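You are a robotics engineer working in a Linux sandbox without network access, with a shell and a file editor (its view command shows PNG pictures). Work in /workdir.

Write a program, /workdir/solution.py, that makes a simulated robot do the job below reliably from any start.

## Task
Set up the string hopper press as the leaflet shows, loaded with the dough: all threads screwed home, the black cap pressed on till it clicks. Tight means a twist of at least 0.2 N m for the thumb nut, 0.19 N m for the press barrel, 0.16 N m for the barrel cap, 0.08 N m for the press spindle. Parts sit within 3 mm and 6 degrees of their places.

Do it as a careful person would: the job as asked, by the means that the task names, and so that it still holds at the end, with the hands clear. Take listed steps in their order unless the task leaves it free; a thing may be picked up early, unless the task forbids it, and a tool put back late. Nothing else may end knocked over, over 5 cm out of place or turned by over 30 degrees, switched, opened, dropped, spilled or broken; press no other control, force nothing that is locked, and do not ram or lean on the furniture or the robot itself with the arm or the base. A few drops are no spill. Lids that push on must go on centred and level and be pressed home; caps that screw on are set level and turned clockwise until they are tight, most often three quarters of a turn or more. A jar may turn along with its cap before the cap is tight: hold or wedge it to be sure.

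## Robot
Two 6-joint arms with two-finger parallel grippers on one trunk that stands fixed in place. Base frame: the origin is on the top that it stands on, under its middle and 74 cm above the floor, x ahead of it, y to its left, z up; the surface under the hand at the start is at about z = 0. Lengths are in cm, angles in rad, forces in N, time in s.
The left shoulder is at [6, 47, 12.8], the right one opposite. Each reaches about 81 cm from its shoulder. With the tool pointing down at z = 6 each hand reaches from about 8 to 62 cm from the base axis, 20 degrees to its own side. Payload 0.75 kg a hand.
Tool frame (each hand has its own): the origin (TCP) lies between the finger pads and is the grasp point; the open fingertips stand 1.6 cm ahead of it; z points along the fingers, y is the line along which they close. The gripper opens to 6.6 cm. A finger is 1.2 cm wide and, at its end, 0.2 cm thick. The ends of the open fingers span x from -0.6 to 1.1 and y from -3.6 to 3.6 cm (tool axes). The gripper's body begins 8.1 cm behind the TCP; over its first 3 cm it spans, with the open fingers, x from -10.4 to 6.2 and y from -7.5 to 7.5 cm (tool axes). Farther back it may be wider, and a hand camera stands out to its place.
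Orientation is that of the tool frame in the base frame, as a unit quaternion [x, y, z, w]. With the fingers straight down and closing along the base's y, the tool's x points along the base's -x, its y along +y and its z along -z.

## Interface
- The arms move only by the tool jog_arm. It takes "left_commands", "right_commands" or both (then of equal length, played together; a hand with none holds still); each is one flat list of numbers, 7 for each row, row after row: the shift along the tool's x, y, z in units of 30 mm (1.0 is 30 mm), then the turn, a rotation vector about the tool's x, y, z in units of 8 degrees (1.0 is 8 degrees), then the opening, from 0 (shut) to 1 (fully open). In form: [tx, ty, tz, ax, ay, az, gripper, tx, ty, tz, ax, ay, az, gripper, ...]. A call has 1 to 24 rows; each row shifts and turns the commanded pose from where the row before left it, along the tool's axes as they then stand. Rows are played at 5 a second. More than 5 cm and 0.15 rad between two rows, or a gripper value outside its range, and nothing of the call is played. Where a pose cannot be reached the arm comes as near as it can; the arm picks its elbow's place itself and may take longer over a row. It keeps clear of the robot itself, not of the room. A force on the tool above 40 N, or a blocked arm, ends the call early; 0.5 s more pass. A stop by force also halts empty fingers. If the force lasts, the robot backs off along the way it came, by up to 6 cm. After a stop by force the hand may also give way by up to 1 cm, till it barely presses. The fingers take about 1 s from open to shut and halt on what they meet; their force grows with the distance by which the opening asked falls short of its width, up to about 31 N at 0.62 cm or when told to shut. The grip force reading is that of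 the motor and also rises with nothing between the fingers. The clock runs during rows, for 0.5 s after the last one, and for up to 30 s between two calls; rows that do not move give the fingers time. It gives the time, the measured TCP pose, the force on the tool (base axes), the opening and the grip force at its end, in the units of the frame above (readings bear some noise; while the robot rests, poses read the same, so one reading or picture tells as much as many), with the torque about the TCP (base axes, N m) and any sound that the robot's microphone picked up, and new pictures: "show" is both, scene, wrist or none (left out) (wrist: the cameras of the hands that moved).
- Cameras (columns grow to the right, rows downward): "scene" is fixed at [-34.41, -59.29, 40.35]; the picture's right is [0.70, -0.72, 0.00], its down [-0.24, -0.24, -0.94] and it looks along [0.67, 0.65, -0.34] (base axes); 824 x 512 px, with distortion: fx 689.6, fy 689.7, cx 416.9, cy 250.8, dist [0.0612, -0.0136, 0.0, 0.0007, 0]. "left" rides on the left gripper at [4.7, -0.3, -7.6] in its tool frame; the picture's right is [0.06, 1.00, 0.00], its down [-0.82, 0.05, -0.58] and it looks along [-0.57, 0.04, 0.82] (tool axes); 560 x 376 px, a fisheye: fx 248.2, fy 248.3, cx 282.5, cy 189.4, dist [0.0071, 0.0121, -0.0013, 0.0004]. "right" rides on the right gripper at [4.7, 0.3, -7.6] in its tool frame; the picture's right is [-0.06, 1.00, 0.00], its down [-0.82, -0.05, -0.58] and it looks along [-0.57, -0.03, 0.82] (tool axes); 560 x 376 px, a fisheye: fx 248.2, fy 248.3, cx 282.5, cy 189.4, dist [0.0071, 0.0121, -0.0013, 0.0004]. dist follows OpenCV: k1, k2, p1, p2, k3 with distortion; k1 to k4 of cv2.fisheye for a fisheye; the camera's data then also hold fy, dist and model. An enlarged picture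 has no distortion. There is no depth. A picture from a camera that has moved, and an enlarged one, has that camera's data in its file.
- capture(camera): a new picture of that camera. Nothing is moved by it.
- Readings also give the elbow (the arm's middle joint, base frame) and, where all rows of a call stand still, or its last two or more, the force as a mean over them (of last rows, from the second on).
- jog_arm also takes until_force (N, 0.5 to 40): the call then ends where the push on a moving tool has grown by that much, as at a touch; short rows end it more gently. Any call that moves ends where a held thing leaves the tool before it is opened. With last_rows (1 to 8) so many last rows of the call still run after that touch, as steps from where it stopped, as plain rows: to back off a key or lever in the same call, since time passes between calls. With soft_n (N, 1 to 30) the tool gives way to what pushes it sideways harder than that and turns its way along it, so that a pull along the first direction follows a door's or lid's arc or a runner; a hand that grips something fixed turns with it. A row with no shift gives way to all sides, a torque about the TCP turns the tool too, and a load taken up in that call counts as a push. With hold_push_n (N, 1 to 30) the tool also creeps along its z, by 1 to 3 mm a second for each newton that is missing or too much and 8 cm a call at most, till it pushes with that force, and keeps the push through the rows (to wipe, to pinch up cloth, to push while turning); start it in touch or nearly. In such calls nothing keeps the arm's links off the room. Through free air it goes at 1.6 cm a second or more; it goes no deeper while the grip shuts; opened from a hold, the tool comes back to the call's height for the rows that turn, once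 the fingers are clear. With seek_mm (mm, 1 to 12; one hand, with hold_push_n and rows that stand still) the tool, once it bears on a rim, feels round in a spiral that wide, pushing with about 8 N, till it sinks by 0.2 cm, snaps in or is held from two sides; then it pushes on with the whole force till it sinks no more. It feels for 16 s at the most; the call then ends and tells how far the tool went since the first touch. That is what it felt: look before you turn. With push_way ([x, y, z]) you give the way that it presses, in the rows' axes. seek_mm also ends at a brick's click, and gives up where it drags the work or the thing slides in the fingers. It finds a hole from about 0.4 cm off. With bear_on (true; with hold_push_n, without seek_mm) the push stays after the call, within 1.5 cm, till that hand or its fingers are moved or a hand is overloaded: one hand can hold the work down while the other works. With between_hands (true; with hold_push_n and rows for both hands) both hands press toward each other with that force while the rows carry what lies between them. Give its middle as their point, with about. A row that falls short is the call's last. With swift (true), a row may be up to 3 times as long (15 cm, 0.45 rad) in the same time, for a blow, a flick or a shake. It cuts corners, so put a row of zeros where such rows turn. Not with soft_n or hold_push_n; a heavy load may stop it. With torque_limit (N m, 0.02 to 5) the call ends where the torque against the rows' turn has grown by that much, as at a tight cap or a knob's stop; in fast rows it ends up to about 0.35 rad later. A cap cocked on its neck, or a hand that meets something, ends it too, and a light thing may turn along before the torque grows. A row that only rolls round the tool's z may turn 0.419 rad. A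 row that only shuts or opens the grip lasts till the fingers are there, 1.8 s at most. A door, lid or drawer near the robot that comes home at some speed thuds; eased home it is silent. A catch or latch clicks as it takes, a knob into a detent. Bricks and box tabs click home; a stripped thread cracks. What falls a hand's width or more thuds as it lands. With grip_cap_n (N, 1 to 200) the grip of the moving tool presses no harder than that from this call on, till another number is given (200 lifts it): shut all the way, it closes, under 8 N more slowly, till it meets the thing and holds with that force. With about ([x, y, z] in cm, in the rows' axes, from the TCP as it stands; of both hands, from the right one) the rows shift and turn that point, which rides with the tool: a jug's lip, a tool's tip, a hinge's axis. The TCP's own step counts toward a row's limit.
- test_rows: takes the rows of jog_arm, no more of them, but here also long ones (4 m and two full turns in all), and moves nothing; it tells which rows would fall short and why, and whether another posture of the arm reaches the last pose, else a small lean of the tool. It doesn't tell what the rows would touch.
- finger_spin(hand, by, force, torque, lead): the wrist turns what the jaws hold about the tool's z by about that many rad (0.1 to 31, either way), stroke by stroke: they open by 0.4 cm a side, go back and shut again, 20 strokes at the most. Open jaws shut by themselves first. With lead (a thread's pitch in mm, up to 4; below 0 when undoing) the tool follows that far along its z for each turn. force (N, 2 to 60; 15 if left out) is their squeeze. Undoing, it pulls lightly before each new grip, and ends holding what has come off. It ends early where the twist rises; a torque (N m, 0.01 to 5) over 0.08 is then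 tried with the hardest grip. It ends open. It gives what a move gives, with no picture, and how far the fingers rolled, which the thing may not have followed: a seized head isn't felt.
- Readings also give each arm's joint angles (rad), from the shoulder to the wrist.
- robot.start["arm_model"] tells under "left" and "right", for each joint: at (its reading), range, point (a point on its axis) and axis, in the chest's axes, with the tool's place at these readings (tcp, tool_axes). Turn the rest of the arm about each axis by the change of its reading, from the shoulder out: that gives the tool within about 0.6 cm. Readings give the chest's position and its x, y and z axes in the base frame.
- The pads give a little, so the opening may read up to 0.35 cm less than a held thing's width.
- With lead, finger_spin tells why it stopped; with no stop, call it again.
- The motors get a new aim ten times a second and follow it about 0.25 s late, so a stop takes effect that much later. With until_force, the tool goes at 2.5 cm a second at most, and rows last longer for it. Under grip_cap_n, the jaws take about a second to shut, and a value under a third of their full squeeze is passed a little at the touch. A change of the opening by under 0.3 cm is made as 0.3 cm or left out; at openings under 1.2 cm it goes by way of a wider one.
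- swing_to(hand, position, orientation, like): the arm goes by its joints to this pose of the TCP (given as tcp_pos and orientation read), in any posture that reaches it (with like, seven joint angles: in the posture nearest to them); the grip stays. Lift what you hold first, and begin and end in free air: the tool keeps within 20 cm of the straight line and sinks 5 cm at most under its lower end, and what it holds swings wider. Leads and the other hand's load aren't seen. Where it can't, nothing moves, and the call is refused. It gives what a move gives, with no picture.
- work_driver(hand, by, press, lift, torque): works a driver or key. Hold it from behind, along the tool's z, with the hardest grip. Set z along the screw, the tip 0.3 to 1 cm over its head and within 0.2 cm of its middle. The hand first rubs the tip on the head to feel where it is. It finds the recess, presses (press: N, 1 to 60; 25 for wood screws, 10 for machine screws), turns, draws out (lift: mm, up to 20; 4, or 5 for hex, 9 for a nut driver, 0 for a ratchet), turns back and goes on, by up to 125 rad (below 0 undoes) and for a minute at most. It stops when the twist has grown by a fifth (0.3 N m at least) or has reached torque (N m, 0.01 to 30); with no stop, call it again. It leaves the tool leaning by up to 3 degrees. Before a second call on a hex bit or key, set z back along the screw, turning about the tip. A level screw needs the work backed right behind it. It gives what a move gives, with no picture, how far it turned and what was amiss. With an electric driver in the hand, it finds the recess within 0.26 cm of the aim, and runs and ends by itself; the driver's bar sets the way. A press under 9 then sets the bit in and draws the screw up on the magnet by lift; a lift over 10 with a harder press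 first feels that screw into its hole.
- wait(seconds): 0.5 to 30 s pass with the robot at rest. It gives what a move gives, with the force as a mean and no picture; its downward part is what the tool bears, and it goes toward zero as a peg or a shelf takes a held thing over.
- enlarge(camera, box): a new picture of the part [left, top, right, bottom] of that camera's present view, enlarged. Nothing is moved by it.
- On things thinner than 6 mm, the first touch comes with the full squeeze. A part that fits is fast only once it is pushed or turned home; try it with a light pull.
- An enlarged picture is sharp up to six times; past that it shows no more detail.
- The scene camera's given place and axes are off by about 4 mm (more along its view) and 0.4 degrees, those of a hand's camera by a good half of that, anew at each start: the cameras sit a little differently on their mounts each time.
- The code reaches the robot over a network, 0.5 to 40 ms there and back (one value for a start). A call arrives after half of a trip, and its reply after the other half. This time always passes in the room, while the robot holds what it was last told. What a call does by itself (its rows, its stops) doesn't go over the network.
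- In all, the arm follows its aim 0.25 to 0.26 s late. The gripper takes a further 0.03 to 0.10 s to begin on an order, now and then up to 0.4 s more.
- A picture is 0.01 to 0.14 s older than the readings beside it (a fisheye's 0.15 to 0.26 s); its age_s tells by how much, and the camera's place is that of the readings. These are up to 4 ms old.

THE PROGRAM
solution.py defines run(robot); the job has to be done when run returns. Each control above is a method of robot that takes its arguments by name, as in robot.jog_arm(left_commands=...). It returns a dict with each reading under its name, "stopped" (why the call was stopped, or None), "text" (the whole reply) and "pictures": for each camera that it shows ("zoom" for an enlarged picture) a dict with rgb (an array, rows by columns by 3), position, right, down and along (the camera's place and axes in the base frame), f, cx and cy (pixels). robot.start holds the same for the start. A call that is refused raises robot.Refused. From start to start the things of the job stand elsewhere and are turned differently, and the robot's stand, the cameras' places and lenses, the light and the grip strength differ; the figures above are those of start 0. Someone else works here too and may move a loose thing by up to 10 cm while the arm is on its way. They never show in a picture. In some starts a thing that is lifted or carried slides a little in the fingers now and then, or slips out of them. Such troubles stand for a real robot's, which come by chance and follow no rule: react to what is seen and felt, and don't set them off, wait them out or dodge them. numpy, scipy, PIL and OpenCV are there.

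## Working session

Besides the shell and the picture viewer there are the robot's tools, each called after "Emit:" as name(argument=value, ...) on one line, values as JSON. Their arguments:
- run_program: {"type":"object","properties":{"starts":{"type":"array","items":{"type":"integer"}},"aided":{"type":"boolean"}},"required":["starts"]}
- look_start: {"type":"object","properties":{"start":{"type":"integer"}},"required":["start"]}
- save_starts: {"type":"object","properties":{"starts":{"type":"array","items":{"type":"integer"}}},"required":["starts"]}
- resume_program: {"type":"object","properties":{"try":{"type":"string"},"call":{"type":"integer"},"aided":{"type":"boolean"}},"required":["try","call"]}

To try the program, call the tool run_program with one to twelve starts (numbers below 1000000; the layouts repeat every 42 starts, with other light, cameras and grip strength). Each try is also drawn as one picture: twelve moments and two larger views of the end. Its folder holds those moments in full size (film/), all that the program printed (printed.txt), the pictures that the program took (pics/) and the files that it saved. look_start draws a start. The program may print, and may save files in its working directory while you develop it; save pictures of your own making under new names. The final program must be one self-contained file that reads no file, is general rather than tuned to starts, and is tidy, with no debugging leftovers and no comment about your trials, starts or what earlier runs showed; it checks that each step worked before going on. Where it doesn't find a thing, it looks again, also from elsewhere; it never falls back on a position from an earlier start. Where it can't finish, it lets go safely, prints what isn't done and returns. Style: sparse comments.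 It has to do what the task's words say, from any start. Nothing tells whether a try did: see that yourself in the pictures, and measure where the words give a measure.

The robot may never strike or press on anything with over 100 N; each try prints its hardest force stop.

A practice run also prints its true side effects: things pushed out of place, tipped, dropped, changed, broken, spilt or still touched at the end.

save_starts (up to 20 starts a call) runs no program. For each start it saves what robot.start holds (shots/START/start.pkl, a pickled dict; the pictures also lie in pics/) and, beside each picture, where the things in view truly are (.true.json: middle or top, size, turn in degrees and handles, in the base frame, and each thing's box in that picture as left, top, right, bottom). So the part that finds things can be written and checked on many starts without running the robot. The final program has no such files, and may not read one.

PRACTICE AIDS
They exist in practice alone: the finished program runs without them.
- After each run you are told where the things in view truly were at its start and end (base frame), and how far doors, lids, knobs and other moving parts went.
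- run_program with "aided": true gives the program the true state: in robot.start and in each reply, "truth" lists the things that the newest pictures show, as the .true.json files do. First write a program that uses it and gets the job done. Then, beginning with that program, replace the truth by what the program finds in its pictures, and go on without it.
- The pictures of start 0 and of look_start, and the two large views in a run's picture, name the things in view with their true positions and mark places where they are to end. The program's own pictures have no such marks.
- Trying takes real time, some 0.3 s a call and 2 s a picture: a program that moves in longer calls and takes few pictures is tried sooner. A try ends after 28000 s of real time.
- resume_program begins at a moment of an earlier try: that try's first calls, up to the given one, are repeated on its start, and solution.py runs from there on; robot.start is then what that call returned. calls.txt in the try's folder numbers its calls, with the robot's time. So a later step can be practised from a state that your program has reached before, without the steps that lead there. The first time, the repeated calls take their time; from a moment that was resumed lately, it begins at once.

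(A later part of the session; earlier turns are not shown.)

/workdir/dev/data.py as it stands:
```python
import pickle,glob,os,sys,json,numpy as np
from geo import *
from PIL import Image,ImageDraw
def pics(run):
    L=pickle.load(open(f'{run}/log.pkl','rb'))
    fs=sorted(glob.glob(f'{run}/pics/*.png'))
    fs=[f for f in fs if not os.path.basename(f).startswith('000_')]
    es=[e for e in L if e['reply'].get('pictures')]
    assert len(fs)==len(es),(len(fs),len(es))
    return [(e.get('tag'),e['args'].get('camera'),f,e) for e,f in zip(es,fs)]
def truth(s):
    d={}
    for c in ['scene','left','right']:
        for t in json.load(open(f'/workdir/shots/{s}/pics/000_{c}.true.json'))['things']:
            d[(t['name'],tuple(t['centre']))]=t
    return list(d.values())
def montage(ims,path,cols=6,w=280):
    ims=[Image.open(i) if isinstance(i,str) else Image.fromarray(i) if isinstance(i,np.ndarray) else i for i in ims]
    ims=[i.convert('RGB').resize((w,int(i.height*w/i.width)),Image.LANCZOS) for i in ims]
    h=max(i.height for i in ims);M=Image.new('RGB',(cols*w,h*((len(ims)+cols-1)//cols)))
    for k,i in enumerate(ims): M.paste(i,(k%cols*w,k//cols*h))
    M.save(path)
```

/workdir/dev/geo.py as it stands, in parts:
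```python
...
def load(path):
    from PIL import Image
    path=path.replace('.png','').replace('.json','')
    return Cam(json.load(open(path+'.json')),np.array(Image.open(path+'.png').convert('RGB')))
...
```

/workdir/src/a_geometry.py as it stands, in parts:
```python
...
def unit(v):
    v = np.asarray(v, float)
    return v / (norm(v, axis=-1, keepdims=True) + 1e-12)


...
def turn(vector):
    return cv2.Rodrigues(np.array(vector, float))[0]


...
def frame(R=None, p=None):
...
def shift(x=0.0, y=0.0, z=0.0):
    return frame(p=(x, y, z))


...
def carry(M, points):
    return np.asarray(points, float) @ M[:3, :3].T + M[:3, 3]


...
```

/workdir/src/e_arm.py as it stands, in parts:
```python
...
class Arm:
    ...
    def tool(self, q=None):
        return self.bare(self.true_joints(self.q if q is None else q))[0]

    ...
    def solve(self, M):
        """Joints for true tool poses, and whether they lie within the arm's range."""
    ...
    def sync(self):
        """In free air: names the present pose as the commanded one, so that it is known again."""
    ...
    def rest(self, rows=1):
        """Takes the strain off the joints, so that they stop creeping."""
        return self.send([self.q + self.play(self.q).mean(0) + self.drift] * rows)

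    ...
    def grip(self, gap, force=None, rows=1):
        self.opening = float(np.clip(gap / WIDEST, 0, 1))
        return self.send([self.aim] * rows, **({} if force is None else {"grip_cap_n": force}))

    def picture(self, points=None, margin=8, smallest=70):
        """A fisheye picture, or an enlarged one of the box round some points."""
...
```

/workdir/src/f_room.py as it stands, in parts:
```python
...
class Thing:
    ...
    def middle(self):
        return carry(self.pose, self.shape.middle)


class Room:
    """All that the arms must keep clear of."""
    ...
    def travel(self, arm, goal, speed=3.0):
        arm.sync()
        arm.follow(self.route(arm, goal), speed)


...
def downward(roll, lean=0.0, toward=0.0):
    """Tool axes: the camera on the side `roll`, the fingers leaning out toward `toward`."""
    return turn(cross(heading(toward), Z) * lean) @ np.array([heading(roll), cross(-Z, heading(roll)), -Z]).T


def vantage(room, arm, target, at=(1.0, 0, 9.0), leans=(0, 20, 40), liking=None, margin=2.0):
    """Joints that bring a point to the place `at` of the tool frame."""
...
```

```bash
cd /workdir && cat src/e_arm.py src/f_room.py
```

```text
# ---------------------------------------------------------------- arms

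class Trouble(Exception):
    """A step went wrong and may be tried again."""


UPPER_ARM, FOREARM, HAND, CROOK, WIDEST = 30.585, 29.97, 19.97, 0.1958, 6.6
LOWEST = np.array([-3.0, -1.75, 0.36, -2.2, 0.2, -3.0])
HIGHEST = np.array([3.0, 1.17, 3.0, 2.2, 2.16, 3.0])
LEVERS = np.array([45.0, 45, 35, 20, 20, 8])


def about_y(angle):
    return Rotation.from_rotvec(np.multiply.outer(angle, Y)).as_matrix()


def about_z(angle):
    return Rotation.from_rotvec(np.multiply.outer(angle, Z)).as_matrix()


class Arm:
    """One arm. Joints are as the motors read them; poses are where the tool truly is."""

    def __init__(self, robot, hand, arms):
        self.robot, self.hand, self.arms = robot, hand, arms
        self.side = 1 if hand == "left" else -1
        self.signs = np.array([-self.side, 1, 1, -self.side, 1, -self.side])
        self.shoulder = np.add(robot.start["arm_model"][hand]["point"][1], robot.start["chest position"])
        self.faults = np.zeros(FAULTS.shape)
        self.read(robot.start)
        self.mount = inverse(self.bare(self.q)[0]) @ View(robot.start["pictures"][hand]).pose
        self.lens = View(robot.start["pictures"][hand])
        self.aim, self.drift, self.synced = self.q.copy(), np.zeros(6), False
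        self.opening = self.gap / WIDEST
        self.load = None

    def read(self, reply):
        key = self.hand + "_"
        if key + "joint angles" not in reply:
            return
        q = np.delete(reply[key + "joint angles"], 2) * self.signs
        J = self.jacobian(q)[:3]
        miss = reply[key + "tcp_pos"] - self.bare(q)[0][:3, 3]
        self.q = q + J.T @ np.linalg.solve(J @ J.T + 1500 * np.eye(3), miss)
        self.gap, self.squeeze = reply[key + "finger_gap"], reply[key + "finger_force"]
        self.force = np.array(reply.get(key + "mean force", reply[key + "ft_force"]))
        self.twist = np.array(reply[key + "torque"])

    def bare(self, q):
        """Tool frames, elbows and wrists for ideal joints."""
        q = np.asarray(q, float)
        swivel = about_z(q[..., 0])
        elbow = self.shoulder + UPPER_ARM * (swivel @ about_y(q[..., 1] + CROOK))[..., 2]
        R = swivel @ about_y(q[..., 1] + q[..., 2])
        wrist = elbow + FOREARM * R[..., 2]
        R = R @ about_z(q[..., 3]) @ about_y(q[..., 4]) @ about_z(q[..., 5])
        M = np.zeros(q.shape[:-1] + (4, 4))
        M[..., :3, :3], M[..., :3, 3], M[..., 3, 3] = R, wrist + HAND * R[..., 2], 1
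        return M, elbow, wrist

    def true_joints(self, q, faults=None):
        return q + fault_terms(np.asarray(q, float)) @ (self.faults if faults is None else faults)

    def tool(self, q=None):
        return self.bare(self.true_joints(self.q if q is None else q))[0]

    def jacobian(self, q):
        M = self.bare(q + 1e-5 * np.eye(7, 6, -1))[0]
        w = (M[1:, :3, :3] @ M[0, :3, :3].T)[:, [2, 0, 1], [1, 2, 0]]
        return np.c_[M[1:, :3, 3] - M[0, :3, 3], w].T * 1e5

    def solve(self, M):
        """Joints for true tool poses, and whether they lie within the arm's range."""
        M = np.asarray(M)
        w = M[..., :3, 3] - HAND * M[..., :3, 2] - self.shoulder
        swivel = np.arctan2(w[..., 1], w[..., 0])
        bend = np.arccos(np.clip(((w ** 2).sum(-1) - UPPER_ARM ** 2 - FOREARM ** 2) / (2 * UPPER_ARM * FOREARM), -1, 1))
        upper = (np.arctan2(norm(w[..., :2], axis=-1), w[..., 2])
                 - np.arctan2(FOREARM * np.sin(bend), UPPER_ARM + FOREARM * np.cos(bend)))
        R = np.swapaxes(about_z(swivel) @ about_y(upper + bend), -1, -2) @ M[..., :3, :3]
        ideal = np.stack([swivel, upper - CROOK, bend + CROOK, np.arctan2(R[..., 1, 2], R[..., 0, 2]),
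                          np.arccos(np.clip(R[..., 2, 2], -1, 1)), np.arctan2(R[..., 2, 1], -R[..., 2, 0])], -1)
        q = ideal
        for _ in range(3):
            q = q + ideal - self.true_joints(q)
        return q, ((q > LOWEST) & (q < HIGHEST)).all(-1) & (bend > 0.05)

    def call(self, name, **arguments):
        try:
            reply = getattr(self.robot, name)(**arguments)
        except self.robot.Refused as refusal:
            raise Trouble(f"{name} was refused: {refusal}") from None
        for arm in self.arms:
            arm.read(reply)
        return reply

    def lose_aim(self):
        self.aim, self.drift, self.synced = self.q.copy(), np.zeros(6), False

    def sync(self):
        """In free air: names the present pose as the commanded one, so that it is known again."""
        if not self.synced:
            aim = self.q + self.play(self.q).mean(0)
            M = self.bare(aim)[0]
            self.call("swing_to", hand=self.hand, position=M[:3, 3].tolist(),
                      orientation=Rotation.from_matrix(M[:3, :3]).as_quat().tolist(),
                      like=np.insert(aim * self.signs, 2, 0).tolist())
            self.aim, self.drift, self.synced = aim, np.zeros(6), True

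    def play(self, q):
        """By how much the aim has to lead each joint before it slides down and before it slides up."""
        reach = UPPER_ARM * np.sin(q[1] + CROOK) + FOREARM * np.sin(q[1] + q[2])
        return 1e-3 * np.array([[-3, -8 - 0.72 * reach, -14, -3.5, -5, -4], [3, 0, 0, 3.5, 5, 4]])

    def send(self, aims, **options):
        """Plays joint aims as rows, one each fifth of a second."""
        reply = None
        while len(aims):
            rows, here, last = [], self.bare(self.aim)[0], self.aim
            while len(aims) and len(rows) < 24:
                for share in 0.7 ** np.arange(12):
                    aim = last + share * (aims[0] - last)
                    step = inverse(here) @ self.bare(aim)[0]
                    if norm(step[:3, 3]) < 4.8 and norm(turn_vector(step)) < 0.147:
                        break
                aims = aims[1:] if share == 1 else aims
                rows.append([*(step[:3, 3] / 3), *(turn_vector(step) / (8 * DEG)), self.opening])
                here, last = here @ step, aim
            reply = self.call("jog_arm", **{self.hand + "_commands": np.ravel(rows).tolist()}, **options)
            self.aim = last
            if reply["stopped"] or "as far as the arm can" in reply["text"]:
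                self.lose_aim()
                raise Trouble(f"the {self.hand} arm was stopped: {reply['stopped'] or 'out of reach'}")
        return reply

    def follow(self, path, speed=3.0, **options):
        """Moves through joint waypoints at up to `speed` cm a row, leading each joint by its friction."""
        points = [self.q]
        for q in path:
            points += list(np.linspace(points[-1], q, 2 + int(abs(q - points[-1]).max() / 0.03))[1:])
        points = np.array(points)
        M = self.bare(points)[0]
        turns = Rotation.from_matrix(np.swapaxes(M[1:, :3, :3], 1, 2) @ M[:-1, :3, :3]).magnitude()
        cost = np.r_[0, np.cumsum(np.maximum(norm(np.diff(M[:, :3, 3], axis=0), axis=1) / speed, turns / 0.135) + 1e-9)]
        count = int(cost[-1] + 1)
        pace = np.r_[0.3, 0.7, np.ones(count - 2), 0.7, 0.3] if count > 2 else np.ones(count)
        marks = np.cumsum(pace) / pace.sum() * cost[-1]
        aims, lead, before = [], self.aim - self.q, self.q
        for q in np.stack([np.interp(marks, cost, joint) for joint in points.T], 1):
            low, high = self.play(q) + self.drift
            lead = np.where(q - before > 3e-4, high, np.where(q - before < -3e-4, low, np.clip(lead, low, high)))
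            aims.append(q + lead)
            before = q
        return self.send(aims + aims[-1:], **options)

    def line(self, goal, speed=1.5, **options):
        start = self.tool()
        step = difference(goal, start)
        shares = np.linspace(0, 1, 2 + int(norm(step[:3]) / 1.5 + norm(step[3:]) / 0.15))[1:]
        path, reached = self.solve([stepped(start, share * step) for share in shares])
        if not reached[-1] or abs(np.diff(np.r_[[self.q], path], axis=0)).max() > 1.0:
            raise Trouble("a straight move leaves the arm's range")
        return self.follow(path, speed, **options)

    def rest(self, rows=1):
        """Takes the strain off the joints, so that they stop creeping."""
        return self.send([self.q + self.play(self.q).mean(0) + self.drift] * rows)

    def settle(self, goal, point=(0, 0, 0), across=0.05, along=0.1, angle=0.01, tries=10, way=Z):
        """Nudges a few joints at a time until a point of the tool is at its goal."""
        stalls, edge = np.zeros(6), np.zeros(6)
        subsets = np.indices((2,) * 6).reshape(6, -1).T[1:]
        W = np.diag([1 / across] * 3 + [1 / angle] * 3)
        W[:3, :3] += np.outer(way, way) * (1 / along - 1 / across)
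        for attempt in range(tries + 1):
            here = self.tool()
            miss = W @ difference(goal @ frame(p=point), here @ frame(p=point))
            if norm(miss) < 1.25 or attempt == tries:
                return norm(miss) < 2.5
            J = self.jacobian(self.q)
            J[:3] += cross(J[3:].T, here[:3, :3] @ point).T
            A = (W @ J) * subsets[:, None, :]
            At = np.swapaxes(A, 1, 2)
            steps = np.linalg.solve(At @ A + 300 * np.eye(6), (At @ miss)[..., None])
            scatter = (A ** 2).sum((1, 2)) * 0.0007 ** 2
            want = steps[np.argmin((((A @ steps)[..., 0] - miss) ** 2).sum(1) + scatter), :, 0]
            low, high = self.play(self.q) + self.drift
            middle, width, ways, before = (low + high) / 2, (high - low) / 2, np.sign(want), self.q
            lead = np.where(ways == edge, self.aim - before + ways * stalls * 0.12 * width,
                            middle + ways * width * np.where(abs(want) > 0.006, 0.9, 0.65))
            lead = np.clip(np.where(ways == 0, middle, lead), middle - 4 * width, middle + 4 * width)
            self.send([before + want + lead] * 2)
            slid = (self.q - before) * ways > 0.001
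            self.drift += np.where(slid, 0.2 * (self.aim - self.q - middle - ways * width), 0)
            stalls, edge = np.where(slid | (ways != edge), 0, stalls) + (~slid), ways

    def grip(self, gap, force=None, rows=1):
        self.opening = float(np.clip(gap / WIDEST, 0, 1))
        return self.send([self.aim] * rows, **({} if force is None else {"grip_cap_n": force}))

    def picture(self, points=None, margin=8, smallest=70):
        """A fisheye picture, or an enlarged one of the box round some points."""
        if points is None:
            view = View(self.call("capture", camera=self.hand)["pictures"][self.hand])
        else:
            self.lens.pose = self.tool() @ self.mount
            pixels = np.clip(self.lens.project(points), 0, self.lens.size)
            half = np.clip(np.ptp(pixels, axis=0).max() / 2 + margin, smallest / 2, 150)
            middle = np.clip((pixels.min(0) + pixels.max(0)) / 2, half, self.lens.size - half)
            box = np.r_[middle - half, middle + half].round().astype(int).tolist()
            view = View(self.call("enlarge", camera=self.hand, box=box)["pictures"]["zoom"])
        view.pose, view.q, view.gap = self.tool() @ self.mount, self.q, self.gap
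        return view


FAULTS = np.array([0.03] * 6)


def fault_terms(q):
    """How each fault of the arm shows in each joint."""
    return np.broadcast_to(np.eye(6), q.shape[:-1] + (6, 6))


# ---------------------------------------------------------------- keeping clear

def finger_balls():
    balls, back = [], 0.12
    while back < 9:
        r = min(0.12 + 0.19 * back, 1.25)
        half = min(0.5 + 0.31 * back, 2.75) - 0.8 * r
        for x in np.linspace(-half, half, 2 + int(2 * half / max(0.35, 1.3 * r))):
            balls.append((0.35 + x, r + min(0.1 * back, 0.7), 1.6 - back, r))
        back += max(0.3, 1.1 * r)
    return np.array(balls)


FINGER = finger_balls()
HAND_BALLS = np.array([(x, y, -10.0, 2.0) for x in (-1.2, 1.2) for y in (-6, -3, 0, 3, 6)]
                      + [(5.2, 0, -8.0, 1.4), (-5.0, 0, -13.5, 2.2), (0, 0, -13.5, 3.0), (0, 0, -17, 3.2), (0, 0, -20.5, 3.6)]
                      + [(x, y, z, 2.0) for x, z in ((-9.6, -11.8), (-7.6, -13)) for y in (-1, 1)])


def hand_balls(gap):
    fingers = FINGER + (0, gap / 2, 0, 0)
    return np.r_[fingers, fingers * (1, -1, 1, 1), HAND_BALLS]


def surface_balls(shape, spacing=0.8):
    """Points spread over a shape, as balls of no size."""
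    points = np.concatenate([shape.edges(shape.middle + 40 * unit(way), spacing)[0]
                             for way in ((1, 0.1, 0.5), (-1, 0.1, -0.5), (0.1, 1, -0.5), (0.1, -1, 0.5))])
    points = points[np.unique(np.round(points / spacing * 1.5), axis=0, return_index=True)[1]]
    return np.c_[points, np.zeros(len(points))]


BOARDS = [Block((20.5, y, 0), (50.5, y + 27, 0.9)) for y in (20.4, -34.6)]
BATTENS = [Block((42.7, y - 0.4, 0.9), (49.3, y + 0.4, 1.9)) for y in (32.5, 42.5)]
STAND = Block((42.8, -31.2, 0.9), (47.2, -26.8, 3.3))
FURNITURE = Shape(*BOARDS, *BATTENS, STAND, Block((-60, 67.9, 0), (90, 90, 99)), Block((72, -90, 0), (90, 90, 99)),
                  (Block((0, -22.3, 0), (12, 22.3, 29)), shift(53.8, 6.4) @ spin(35 * DEG, Y)))
POLE = Shape(Lathe([(0, 0), (5.6, 0), (5.6, 5), (4.2, 5), (4.2, 11), (0, 11)]),
             (Lathe([(0, 0), (2.6, 0), (2.6, 70), (0, 70)]), shift(z=9) @ spin(-15 * DEG, Y)))
ARM_FOOT = Shape(Lathe([(0, 0), (11, 0), (11, 2.2), (7.5, 2.2), (7.5, 8), (6, 16), (0, 16)]))


class Thing:
    def __init__(self, name, kind, pose):
        self.name, self.kind, self.pose, self.shape = name, kind, pose, SHAPES[kind]

    def solid(self):
        return self.shape.placed(self.pose)

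    def middle(self):
        return carry(self.pose, self.shape.middle)


class Room:
    """All that the arms must keep clear of."""

    def __init__(self, arms):
        self.arms, self.things, self.anchor, self.base = arms, {}, np.eye(4), None
        self.trunk = POLE + Shape(*[piece for arm in arms
                                    for piece in ARM_FOOT.placed(frame(p=arm.shoulder * (1, 1, 0))).pieces])

    def loose(self, skip=()):
        pieces = [piece for thing in self.things.values() if thing not in skip and thing.pose is not None
                  for piece in thing.solid().pieces]
        if self.base is not None and "base" not in skip:
            pieces += (BASE + PLATE_SOLID).placed(self.base).pieces
        return pieces

    def solids(self, skip=()):
        return Shape(*self.trunk.pieces, *FURNITURE.placed(self.anchor).pieces, *self.loose(skip))

    def link_balls(self, arm, q):
        _, elbow, wrist = arm.bare(arm.true_joints(q))
        balls = [(arm.shoulder + s * (elbow - arm.shoulder), 5.0) for s in (0.5, 0.67, 0.84, 1)]
        balls += [(elbow + s * (wrist - elbow), 3.8) for s in (0.17, 0.34, 0.5, 0.67, 0.84)]
        return np.stack([np.c_[centre, np.full(len(q), r)] for centre, r in balls], 1)

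    def clearance(self, arm, q, balls, solids, most=2.5, links=True):
        """How far the hand (and the arm) stays from everything, for each set of joints."""
        q = np.atleast_2d(q)
        M = arm.tool(q)
        placed = np.einsum("nij,bj->nbi", M[:, :3, :3], balls[:, :3]) + M[:, None, :3, 3]
        placed = np.concatenate([placed, np.broadcast_to(balls[:, 3:], placed.shape[:2] + (1,))], 2)
        if links:
            placed = np.concatenate([placed, self.link_balls(arm, q)], 1)
        flat = placed.reshape(-1, 4)
        room = np.minimum(solids.distance(flat[:, :3], flat[:, 3] + most), flat[:, 2]) - flat[:, 3]
        room = room.reshape(len(q), -1).min(1)
        for other in self.arms:
            if other is not arm and links:
                M = other.tool()
                theirs = np.r_[self.link_balls(other, other.q[None])[0],
                               [(*carry(M, (x, 0, z)), r) for x, z, r in ((0, -3, 6), (-2, -11, 10), (0, -19, 4))]]
                big = placed[:, placed[0, :, 3] > 1.2][:, :, None]
                room = np.minimum(room, (norm(big[..., :3] - theirs[:, :3], axis=3) - big[..., 3] - theirs[:, 3]).min((1, 2)))
        return room

    def body(self, arm, gap=None):
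        balls = hand_balls(arm.gap if gap is None else gap)
        if arm.load:
            own = surface_balls(arm.load.shape)
            balls = np.r_[balls, np.c_[carry(arm.load.in_hand, own[:, :3]), own[:, 3]]]
        return balls

    def route(self, arm, goal, margin=1.5):
        """Joint waypoints to a goal that keep a margin from everything."""
        balls, solids = self.body(arm), self.solids()
        ends = np.array([arm.q, goal])
        tight = np.minimum(self.clearance(arm, ends, balls, solids), margin) - 0.15

        def span(a, b):
            return norm((a - b) * LEVERS, axis=-1)

        def free(a, b):
            q = np.linspace(a, b, 2 + int(span(a, b) / 1.5))
            need = np.minimum(margin, np.minimum(*[t + 0.12 * span(q, end) for t, end in zip(tight, ends)]))
            return all((self.clearance(arm, q[k::3], balls, solids) >= need[k::3]).all() for k in range(min(3, len(q))))

        def raised(q):
            M = arm.tool(q)
            lifts = [moved(M, height * way) for height in (3, 6, 10, 15, 21) for way in (Z, unit(Z - M[:3, 2]))]
            solved, reached = arm.solve(lifts)
            bent = [q - np.array([0, a, b, 0, c, 0]) for a, b, c in
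                    ((0.12, 0, 0), (0.3, 0, 0), (0.5, 0, 0), (0.3, -0.3, 0), (0.5, -0.4, 0), (0, 0.3, -0.3), (0, 0.6, -0.6))]
            return [q] + [w for w in [*solved[reached], *bent] if (w > LOWEST).all() and (w < HIGHEST).all()]

        if free(arm.q, goal):
            return [goal]
        outs, ins, known = raised(arm.q), raised(goal), {}
        middle = np.array([0, 0.05, 1.35, 0, 1.74, 0]) + (arm.q + goal) / 2 * (1, 0, 0, 0, 0, 1)
        ways = [[a, b] for a in outs for b in ins] + [[a, middle, b] for a in outs for b in ins]
        for way in sorted(ways, key=lambda w: sum(map(span, [arm.q] + w, w + [goal]))):
            legs = list(zip([arm.q] + way, way + [goal]))
            for a, b in [legs[0], legs[-1]] + legs[1:-1]:
                key = a.tobytes() + b.tobytes()
                if key not in known:
                    known[key] = free(a, b)
                if not known[key]:
                    break
            else:
                return way + [goal]
        raise Trouble("no free way for the arm")

    def travel(self, arm, goal, speed=3.0):
        arm.sync()
        arm.follow(self.route(arm, goal), speed)


def strain(q):
    """A cost that grows toward the limits of the joints and for a stretched or folded arm."""
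    room = np.minimum(q - LOWEST, HIGHEST - q)
    return (np.maximum(1 - room / (0.2, 0.2, 0.55, 0.5, 0.25, 0.25), 0) ** 2).sum(-1) * 3 + 0.3 * q[..., 3] ** 2


def downward(roll, lean=0.0, toward=0.0):
    """Tool axes: the camera on the side `roll`, the fingers leaning out toward `toward`."""
    return turn(cross(heading(toward), Z) * lean) @ np.array([heading(roll), cross(-Z, heading(roll)), -Z]).T


def vantage(room, arm, target, at=(1.0, 0, 9.0), leans=(0, 20, 40), liking=None, margin=2.0):
    """Joints that bring a point to the place `at` of the tool frame."""
    out = np.arctan2(*(target - arm.shoulder)[1::-1])
    axes = np.array([downward(roll, lean * DEG, toward) for roll in np.arange(16) * np.pi / 8 for lean in leans
                     for toward in (out + np.arange(8) * np.pi / 4 if lean else [0])])
    M = np.array([frame(R, target - R @ at) for R in axes])
    q, reached = arm.solve(M)
    cost = strain(q) + 2 * np.arccos(np.clip(-axes[:, 2, 2], -1, 1)) + norm((q - arm.q) * LEVERS, axis=1) / 60
    cost = cost + (liking(M) if liking else 0)
    order = [k for k in np.argsort(cost) if reached[k]]
    balls, solids = room.body(arm), room.solids()
    for first in range(0, len(order), 16):
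        some = q[order[first:first + 16]]
        clear = room.clearance(arm, some, balls, solids) >= margin
        if clear.any():
            return some[clear.argmax()]
    return None
```

```bash
cd /workdir && cat dev/lib.py dev/bundle.py dev/fake.py build.py && ls shots/0 shots/0/pics && python - <<'E'
import json
d=json.load(open('shots/0/pics/000_scene.true.json'))
print(type(d))
print(json.dumps(d)[:3500])
E
```

```text
import sys,glob,json,pickle,os,time
for _f in sorted(glob.glob('/workdir/src/*.py')): exec(compile(open(_f).read(),_f,'exec'),globals())
from PIL import Image
np.set_printoptions(precision=3,suppress=True,linewidth=200)
from data import pics,truth,montage
def loadpic(path):
    path=path.replace('.png','').replace('.json','')
    d=json.load(open(path+'.json')); d['rgb']=np.array(Image.open(path+'.png').convert('RGB')); return d
def draw(view,items,scale=1,gain=1.0,mask=True):
    im=np.clip(view.rgb*gain,0,255).astype(np.uint8).copy()
    if mask: im[view.free==0]=im[view.free==0]//2+np.array([0,0,60],np.uint8)
    if scale!=1: im=cv2.resize(im,None,fx=scale,fy=scale,interpolation=cv2.INTER_CUBIC)
    cols=[(0,255,0),(0,255,255),(255,0,255),(255,0,0),(60,120,255)]
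    for k,it in enumerate(items):
        _,px,nr,co,_=outline(view,it[0],it[1],4.0/scale*1.5,it[2] if len(it)>2 else None)
        for u in (px+.5)*scale-.5: cv2.circle(im,tuple(int(round(x*16)) for x in u),12,cols[k%5],-1,cv2.LINE_AA,4)
    return im
def label(im,t):
    cv2.putText(im,t,(4,18),cv2.FONT_HERSHEY_SIMPLEX,.6,(0,0,0),3); cv2.putText(im,t,(4,18),cv2.FONT_HERSHEY_SIMPLEX,.6,(255,255,255),1); return im
def readpose(r,h): return frame(Rotation.from_quat(r[h+'_orientation']).as_matrix(),r[h+'_tcp_pos'])
def darkmask(v):
    d=(cv2.GaussianBlur(v.rgb,(0,0),1.5).astype(int)); m=((d.max(2)<75)&(d[...,0]-d[...,2]<14)).astype(np.uint8)
    m=cv2.morphologyEx(m,cv2.MORPH_OPEN,np.ones((5,5),np.uint8))
    n,l,st,_=cv2.connectedComponentsWithStats(m)
    m=np.isin(l,[i for i in range(1,n) if st[i,4]>1500]).astype(np.uint8)
    v.free=1-cv2.dilate(m,np.ones((7,7),np.uint8))
def truepose(t):
    return frame(turn(Z*t['yaw']*DEG),[t['centre'][0],t['centre'][1],t['foot_top_z'][0]])
from lib import *
def remap(shape,other,p,tag):
    """positions of shape-frame edge points under another parameter set"""
    out=p.copy();k=(tag//100).astype(int)
    for j in np.unique(k):
        m=k==j;(s,M,_),(s2,M2,_)=shape.pieces[j],other.pieces[j]
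        q=carry(inverse(M),p[m])
        if isinstance(s,Lathe):
            t=tag[m]-100*j;i=np.floor(t+1e-9).astype(int);w=s2.v[i]+(t-i)[:,None]*s2.d[i]
            r=np.hypot(q[:,0],q[:,1])+1e-9;q=np.c_[q[:,:2]*(w[:,0]/r)[:,None],w[:,1]]
        elif isinstance(s,Block): q=s2.low+(q-s.low)/(s.high-s.low)*(s2.high-s2.low)
        else:
            i=norm(q[:,None]-s.corners,axis=2).argmin(1);q=q+s2.corners[i]-s.corners[i]
        out[m]=carry(M2,q)
    return out
def bundle(make,par,obs,sigmas=(5,4,3,3,2,2,2,1.5,1.5,1.2,1.2,1,1),posesig=(2,.1),quiet=False):
    """par: name->(value,sigma); obs: list of [view,pose]; sigmas in px"""
    names=list(par);x0=np.array([par[n][0] for n in names],float);sg=np.array([par[n][1] for n in names],float);x=x0.copy();n=len(x)
    mk=lambda x:make(**dict(zip(names,x)))
    for sigma in sigmas:
        sh=mk(x);pert=[mk(x+1e-3*np.eye(n)[j]) for j in range(n)];D=[]
        for o in obs:
            v,pose=o[:2]
            pts,px,nr,co,tag=outline(v,sh,pose,4.0)
            if len(pts)<12: D.append(None);continue
            J=sensitivity(v,pts,nr,pose[:3,3]);loc=carry(inverse(pose),pts)
            Jp=np.stack([((remap(sh,s2,loc,tag)-remap(sh,sh,loc,tag))@pose[:3,:3].T*1e3*J[:,:3]).sum(1) for s2 in pert],1)
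            D.append([J,Jp,*peaks(v,px,nr,co,2.5*sigma+2,1.0),np.zeros(6),belief(pose,*(o[2] if len(o)>2 else posesig))])
        dx=np.zeros(n)
        for it in range(5):
            H=np.diag(1/sg**2);g=-(x+dx-x0)/sg**2;K=[];sc=[]
            for d in D:
                if d is None: K.append(None);continue
                J,Jp,off,st,dp,pr=d
                miss=off-(J@dp+Jp@dx)[:,None];like=st*np.exp(-.5*(miss/sigma)**2);share=like/(like.sum(1,keepdims=True)+.25)
                w=share.sum(1)*.25/sigma**2;r=(share*miss).sum(1)*.25/sigma**2;sc.append(like.max(1).mean())
                A=np.linalg.inv((J.T*w)@J+pr);B=(J.T*w)@Jp;b=J.T@r-pr@dp
                H+=(Jp.T*w)@Jp-B.T@A@B;g+=Jp.T@r-B.T@A@b;K.append((A,B,b))
            s=np.linalg.solve(H,g);dx+=s
            for d,k in zip(D,K):
                if d is not None: d[4]+=k[0]@(k[2]-k[1]@s)
        x+=dx
        for o,d in zip(obs,D):
            if d is not None: o[1]=stepped(o[1],d[4])
    sd=np.sqrt(np.diag(np.linalg.inv(H)))
    if not quiet: print('score %.3f'%np.mean(sc),' '.join('%s=%.3f(%d)'%(a,b,c*1000) for a,b,c in zip(names,x,sd)))
    return {a:(b,par[a][1]) for a,b in zip(names,x)},mk(x)
from lib import *
class Fake:
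    class Refused(Exception): pass
    def __init__(s,n): s.start=pickle.load(open(f'/workdir/shots/{n}/start.pkl','rb'))
def rig(n):
    r=Fake(n);arms=[];arms+=[Arm(r,h,arms) for h in('left','right')];return r,arms,Room(arms)
import glob,sys
def text(skip=()):
    return ''.join(open(f).read() for f in sorted(glob.glob('/workdir/src/*.py')) if not any(s in f for s in skip))
if __name__=='__main__':
    t=text()
    for extra in sys.argv[1:]: t+='\n\n'+open(extra).read()
    open('/workdir/solution.py','w').write(t); compile(t,'solution.py','exec'); print(len(t.splitlines()),'lines')
shots/0:
pics
start.pkl

shots/0/pics:
000_left.json
000_left.png
000_left.true.json
000_right.json
000_right.png
000_right.true.json
000_scene.json
000_scene.png
000_scene.true.json
<class 'dict'>
{"time_s": 0.0, "things": [{"name": "press base", "centre": [29.8, 6.9, 4.5], "size": [21.0, 18.8, 9.0], "yaw": -94.0, "tilt": 0, "foot_top_z": [0.0, 9.0], "box": [302, 218, 493, 334]}, {"name": "steel saucer", "centre": [35.3, 46.9, 1.9], "size": [9.2, 9.2, 2.0], "yaw": -170.0, "tilt": 0, "foot_top_z": [0.9, 2.9], "box": [243, 202, 293, 224]}, {"name": "press bridge", "centre": [46.0, 37.5, 2.6], "size": [17.6, 5.6, 1.4], "yaw": -90.0, "tilt": 0, "foot_top_z": [1.9, 3.3], "box": [304, 198, 387, 226]}, {"name": "steel disc", "centre": [27.2, -33.9, 1.5], "size": [4.0, 4.0, 1.1], "yaw": 85.0, "tilt": 0, "foot_top_z": [0.9, 2.0], "box": [632, 385, 645, 403]}, {"name": "star disc", "centre": [5.6, 30.9, 0.6], "size": [4.0, 4.0, 1.1], "yaw": 0.0, "tilt": 0, "foot_top_z": [0.0, 1.1], "box": [143, 279, 174, 297]}, {"name": "ribbon disc", "centre": [13.3, 21.5, 0.6], "size": [4.0, 4.0, 1.1], "yaw": 101.0, "tilt": 0, "foot_top_z": [0.0, 1.1], "box": [245, 283, 256, 295]}, {"name": "noodle disc", "centre":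 [26.4, 32.4, 1.5], "size": [4.0, 4.0, 1.1], "yaw": -112.0, "tilt": 0, "foot_top_z": [0.9, 2.0], "box": [261, 239, 286, 252]}, {"name": "dough roll", "centre": [36.8, -25.1, 3.3], "size": [3.4, 3.4, 4.8], "yaw": 2.0, "tilt": 0, "foot_top_z": [0.9, 5.7], "box": [607, 304, 641, 350]}, {"name": "press piston", "centre": [38.2, -35.7, 2.1], "size": [4.0, 4.0, 2.8], "yaw": 51.0, "tilt": 29, "foot_top_z": [-0.5, 4.7]}, {"name": "hand wheel", "centre": [35.2, -16.5, 1.7], "size": [8.2, 8.2, 1.6], "yaw": -90.0, "tilt": 0, "foot_top_z": [0.9, 2.5], "box": [521, 307, 587, 340]}, {"name": "thumb nut", "centre": [33.5, 31.5, 1.8], "size": [2.8, 2.8, 1.8], "yaw": 90.0, "tilt": 0, "foot_top_z": [0.9, 2.7], "box": [303, 228, 320, 242]}, {"name": "thumb nut", "centre": [42.7, 25.1, 1.8], "size": [2.8, 2.8, 1.8], "yaw": -3.0, "tilt": 0, "foot_top_z": [0.9, 2.7], "box": [368, 225, 384, 237]}, {"name": "press barrel", "centre": [44.4, -14.0, 3.6], "size": [5.7, 5.7, 8.5], "yaw": 49.0, "tilt": 94, "foot_top_z": [0.2, 6.9], "box": [541, 260, 610, 309]}, {"name": "barrel cap", "centre": [51.2, -23.2, 2.4], "size": [5.7, 5.7, 3.3], "yaw": 133.0, "tilt": 17, "foot_top_z": [-0.3, 5.2], "box": [638, 281, 685, 313]}, {"name": "press spindle", "centre": [20.2, -31.5, 2.1], "size": [2.8, 2.8, 8.3], "yaw": -166.0, "tilt": 68, "foot_top_z": [-1.2, 5.3], "box": [576, 378, 626, 452]}, {"name": "wheel cap", "centre": [19.5, -22.2, 1.2], "size": [2.0, 2.0, 1.6], "yaw": -180.0, "tilt": 33, "foot_top_z": [0.0, 2.4], "box": [505, 375, 527, 398]}]}
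```

View /workdir/start0/pics/000_scene.png

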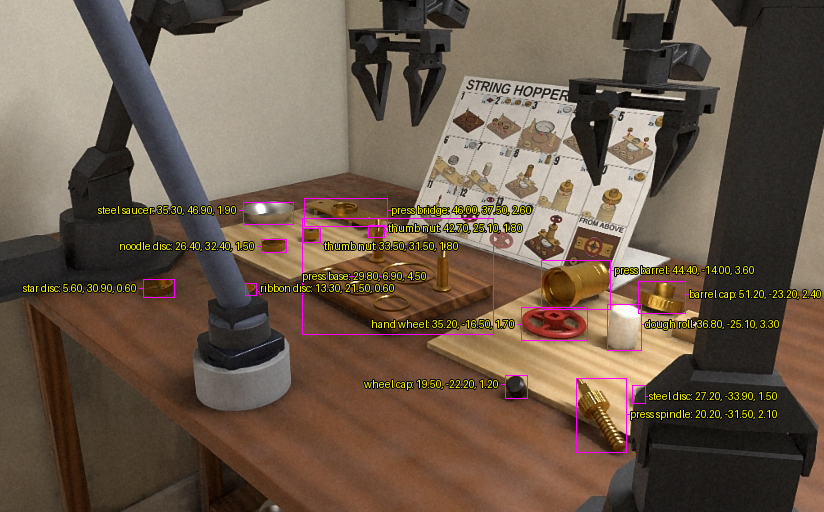

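```bash
cd /workdir && cat dev/data.py && ls runs/009_start0 runs/009_start0/pics | head -30 && cat runs/009_start0/pics/003*.json | head -50; cat start0/pics/000_left.json
```

```text
import pickle,glob,os,sys,json,numpy as np
from geo import *
from PIL import Image,ImageDraw
def pics(run):
    L=pickle.load(open(f'{run}/log.pkl','rb'))
    fs=sorted(glob.glob(f'{run}/pics/*.png'))
    fs=[f for f in fs if not os.path.basename(f).startswith('000_')]
    es=[e for e in L if e['reply'].get('pictures')]
    assert len(fs)==len(es),(len(fs),len(es))
    return [(e.get('tag'),e['args'].get('camera'),f,e) for e,f in zip(es,fs)]
def truth(s):
    d={}
    for c in ['scene','left','right']:
        for t in json.load(open(f'/workdir/shots/{s}/pics/000_{c}.true.json'))['things']:
            d[(t['name'],tuple(t['centre']))]=t
    return list(d.values())
def montage(ims,path,cols=6,w=280):
    ims=[Image.open(i) if isinstance(i,str) else Image.fromarray(i) if isinstance(i,np.ndarray) else i for i in ims]
    ims=[i.convert('RGB').resize((w,int(i.height*w/i.width)),Image.LANCZOS) for i in ims]
    h=max(i.height for i in ims);M=Image.new('RGB',(cols*w,h*((len(ims)+cols-1)//cols)))
    for k,i in enumerate(ims): M.paste(i,(k%cols*w,k//cols*h))
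    M.save(path)
runs/009_start0:
calls.txt
film
film.png
log.pkl
pics
printed.txt
solution.py

runs/009_start0/pics:
000_left.json
000_left.png
000_right.json
000_right.png
000_scene.json
000_scene.png
005_left.json
005_left.png
006_zoom.json
006_zoom.png
009_left.json
009_left.png
010_zoom.json
010_zoom.png
012_left.json
012_left.png
013_zoom.json
013_zoom.png
016_zoom.json
016_zoom.png
{"position": [23.9, 5.31, 34.42], "right": [-0.06, 0.9981, 0.0114], "down": [0.8197, 0.0427, 0.5713], "along": [0.5698, 0.0437, -0.8207], "f": 248.2, "cx": 282.5, "cy": 189.4, "fy": 248.3, "dist": [0.0071, 0.0121, -0.0013, 0.0004], "model": "fisheye", "age_s": 0.209}cat: 'runs/009_start0/pics/003*.json': No such file or directory
```

View /workdir/shots/0/pics/000_left.png

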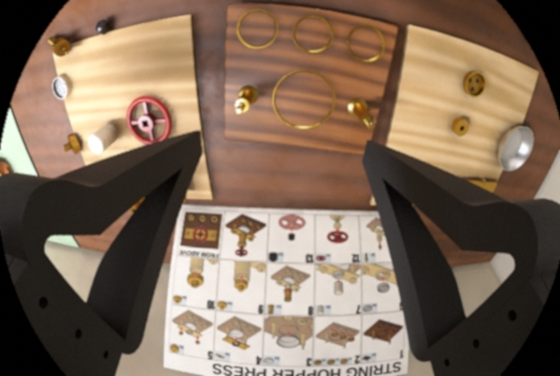

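```bash
cd /workdir && cat > dev/aid.py <<'E'
# ---- development aids (never part of the final file)
import pickle, time, sys, traceback
KINDS={"steel saucer":"saucer","press bridge":"bridge","steel disc":"steel disc","star disc":"disc","ribbon disc":"disc","noodle disc":"disc",
 "dough roll":"dough","press piston":"piston","hand wheel":"wheel","thumb nut":"nut","press barrel":"barrel","barrel cap":"cap","press spindle":"spindle","wheel cap":"black cap"}
def truth_room(room,T):
    for t in T:
        R=turn(Z*t['yaw']*DEG)
        if t['name']=='press base': room.base=frame(R,[*t['centre'][:2],0]);continue
        k=KINDS[t['name']];n=t['name']
        if n in room.things:
            if norm(room.things[n].middle()-t['centre'])<1: continue
            n+=' 2'
        if t['tilt']>45: R=R@turn(X*t['tilt']*DEG)
        room.things[n]=Thing(n,k,frame(R,t['centre']-R@SHAPES[k].middle));room.things[n].truth=t
        if k=='bridge': room.anchor=shift(*np.round((np.array(t['centre'][:2])-(46,37.5))/5)*5)
SHOTS=[]
def snap(arm,tag,points=None,**kw):
    v=arm.picture(points,**kw)
    SHOTS.append(dict(tag=tag,hand=arm.hand,q=arm.q.copy(),gap=arm.gap,aim=arm.aim.copy(),zoom=points is not None))
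    pickle.dump(SHOTS,open('shots.pkl','wb'))
    return v
E
cat > dev/m_data.py <<'E'
def run(robot):
    arms=[];arms+=[Arm(robot,h,arms) for h in('left','right')];room=Room(arms)
    T=list(robot.start['truth'])
    for c in ('left','right'): T+=robot.capture(camera=c)['truth'];SHOTS.append(dict(tag='first',hand=c,q=arms[c=='right'].q.copy(),gap=6.6,zoom=False))
    truth_room(room,T);pickle.dump(T,open('truth.pkl','wb'))
    rng=np.random.default_rng(int(abs(T[0]['centre'][0])*100))
    def park(arm):
        q,ok=arm.solve(frame(downward(np.pi),(40,arm.side*41,27)));room.travel(arm,q)
    def go(arm,q):
        if q is None: return False
        try: room.travel(arm,q);arm.rest(1);return True
        except Trouble as e: print(arm.hand,e);return False
    for arm in arms:
        arm.sync()
        for gap in (6.6,3.0,0.0):
            arm.grip(gap,rows=2)
            snap(arm,'finger')
            for s in ((-1,1) if gap>4 else (0,)):
                snap(arm,'finger',carry(arm.tool(),[(0.3,s*gap/2,1.6),(2,s*(gap/2+1),-3),(0,s*gap/2,-2)]+([(2,gap/2+1,-3),(2,-gap/2-1,-3)] if s==0 else [])))
        arm.grip(6.6)
    for arm in arms:
        park(arms[arm.hand=='left'])
        mid=carry(room.base,(0,0,3));done=0
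        for k in range(60):
            d=rng.uniform(8,24);want=downward(rng.uniform(0,6.3),rng.choice([0,0,15,30,45])*DEG,rng.uniform(0,6.3))
            q=vantage(room,arm,mid,(4.7-d*rng.uniform(0,.3),rng.uniform(-3,3),d),(0,15,30,45),lambda M:6*norm(M[:,:3,:3]-want,axis=(1,2)),3)
            if go(arm,q):
                snap(arm,'base');done+=1
                if done==14: break
        for n,t in room.things.items():
            p=t.middle()
            if (p[1]>room.anchor[1,3]+5)!=(arm.side>0): continue
            for lean in (0,35,60):
                want=downward(rng.uniform(0,6.3),lean*DEG,rng.uniform(0,6.3));d=4+t.shape.radius*1.1
                liking=lambda M:3*norm(M[:,:3,:3]-want,axis=(1,2))+6*abs(np.arccos(np.clip(unit(carry_many(M,(4.7,0,-7.6))-p)[:,2],-1,1))-max(lean,10)*DEG)
                if go(arm,vantage(room,arm,p,(2.5,0,d),(0,15,30,45,60),liking,2.5)):
                    snap(arm,n)
                    r=t.shape.radius*.8+1.3
                    snap(arm,n,p+r*np.r_[np.eye(3),-np.eye(3)])
    print('done',len(SHOTS))
def carry_many(M,p): return M[:,:3,:3]@np.array(p)+M[:,:3,3]
E
python build.py dev/aid.py dev/m_data.py && python - <<'E'
import sys;sys.path.insert(0,'/workdir/dev')
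from lib import *
for s in range(20):
    t={x['name']:x for x in truth(s)}
    print(s,t['press base']['centre'][:2],t['press base']['yaw'],t['press bridge']['centre'][:2],' '.join('%s:%d'%(k.split()[-1][:4] if k!='wheel cap' else 'bcap',v['tilt']) for k,v in t.items() if v['tilt']>3),len(truth(s)))
E
```

```text
993 lines
0 [29.8, 6.9] -94.0 [46.0, 37.5] pist:29 barr:94 cap:17 spin:68 bcap:33 16
1 [35.8, -4.1] -97.0 [46.0, 27.5] disc:28 roll:89 barr:94 spin:81 16
2 [41.2, 7.4] -91.0 [46.0, 37.5] barr:94 spin:80 16
3 [37.7, -4.0] 10.0 [46.0, 27.5] pist:26 spin:80 16
4 [34.6, -3.5] -88.0 [46.0, 27.5] disc:25 barr:94 spin:80 bcap:90 16
5 [37.8, -3.7] 4.0 [46.0, 27.5] barr:90 spin:80 bcap:34 16
6 [38.3, -3.0] -90.0 [46.0, 27.5] disc:19 barr:90 spin:75 16
7 [30.4, 6.8] -179.0 [45.9, 36.1] roll:56 pist:29 spin:80 16
8 [33.7, 6.1] -90.0 [46.0, 37.5] disc:20 pist:19 nut:90 spin:80 16
9 [33.1, 5.9] 9.0 [46.0, 37.5] sauc:16 roll:90 barr:94 spin:94 bcap:34 16
10 [34.8, -3.9] -90.0 [46.0, 27.5] disc:22 whee:15 barr:94 cap:18 spin:68 16
11 [37.6, 6.8] -175.0 [46.0, 37.5] disc:19 barr:94 spin:80 16
12 [35.5, 6.8] -90.0 [41.0, 37.5] barr:94 cap:14 spin:80 bcap:86 16
13 [32.8, -3.4] 167.0 [46.0, 27.5] disc:15 pist:19 cap:14 spin:80 16
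14 [39.5, 5.6] -92.0 [46.0, 37.5] sauc:15 nut:52 barr:94 spin:81 16
15 [32.9, 6.4] -97.0 [41.0, 37.5] sauc:14 barr:94 spin:81 16
16 [38.7, 1.7] -95.0 [46.0, 32.5] disc:23 disc:17 barr:94 cap:14 spin:96 16
17 [32.2, -4.5] 0.0 [46.0, 27.5] sauc:16 roll:90 spin:81 16
18 [34.3, 5.6] -95.0 [41.0, 37.5] disc:20 disc:19 disc:17 roll:90 barr:90 spin:81 16
19 [30.7, -2.3] -177.0 [46.0, 27.5] sauc:13 barr:94 spin:81 16
```

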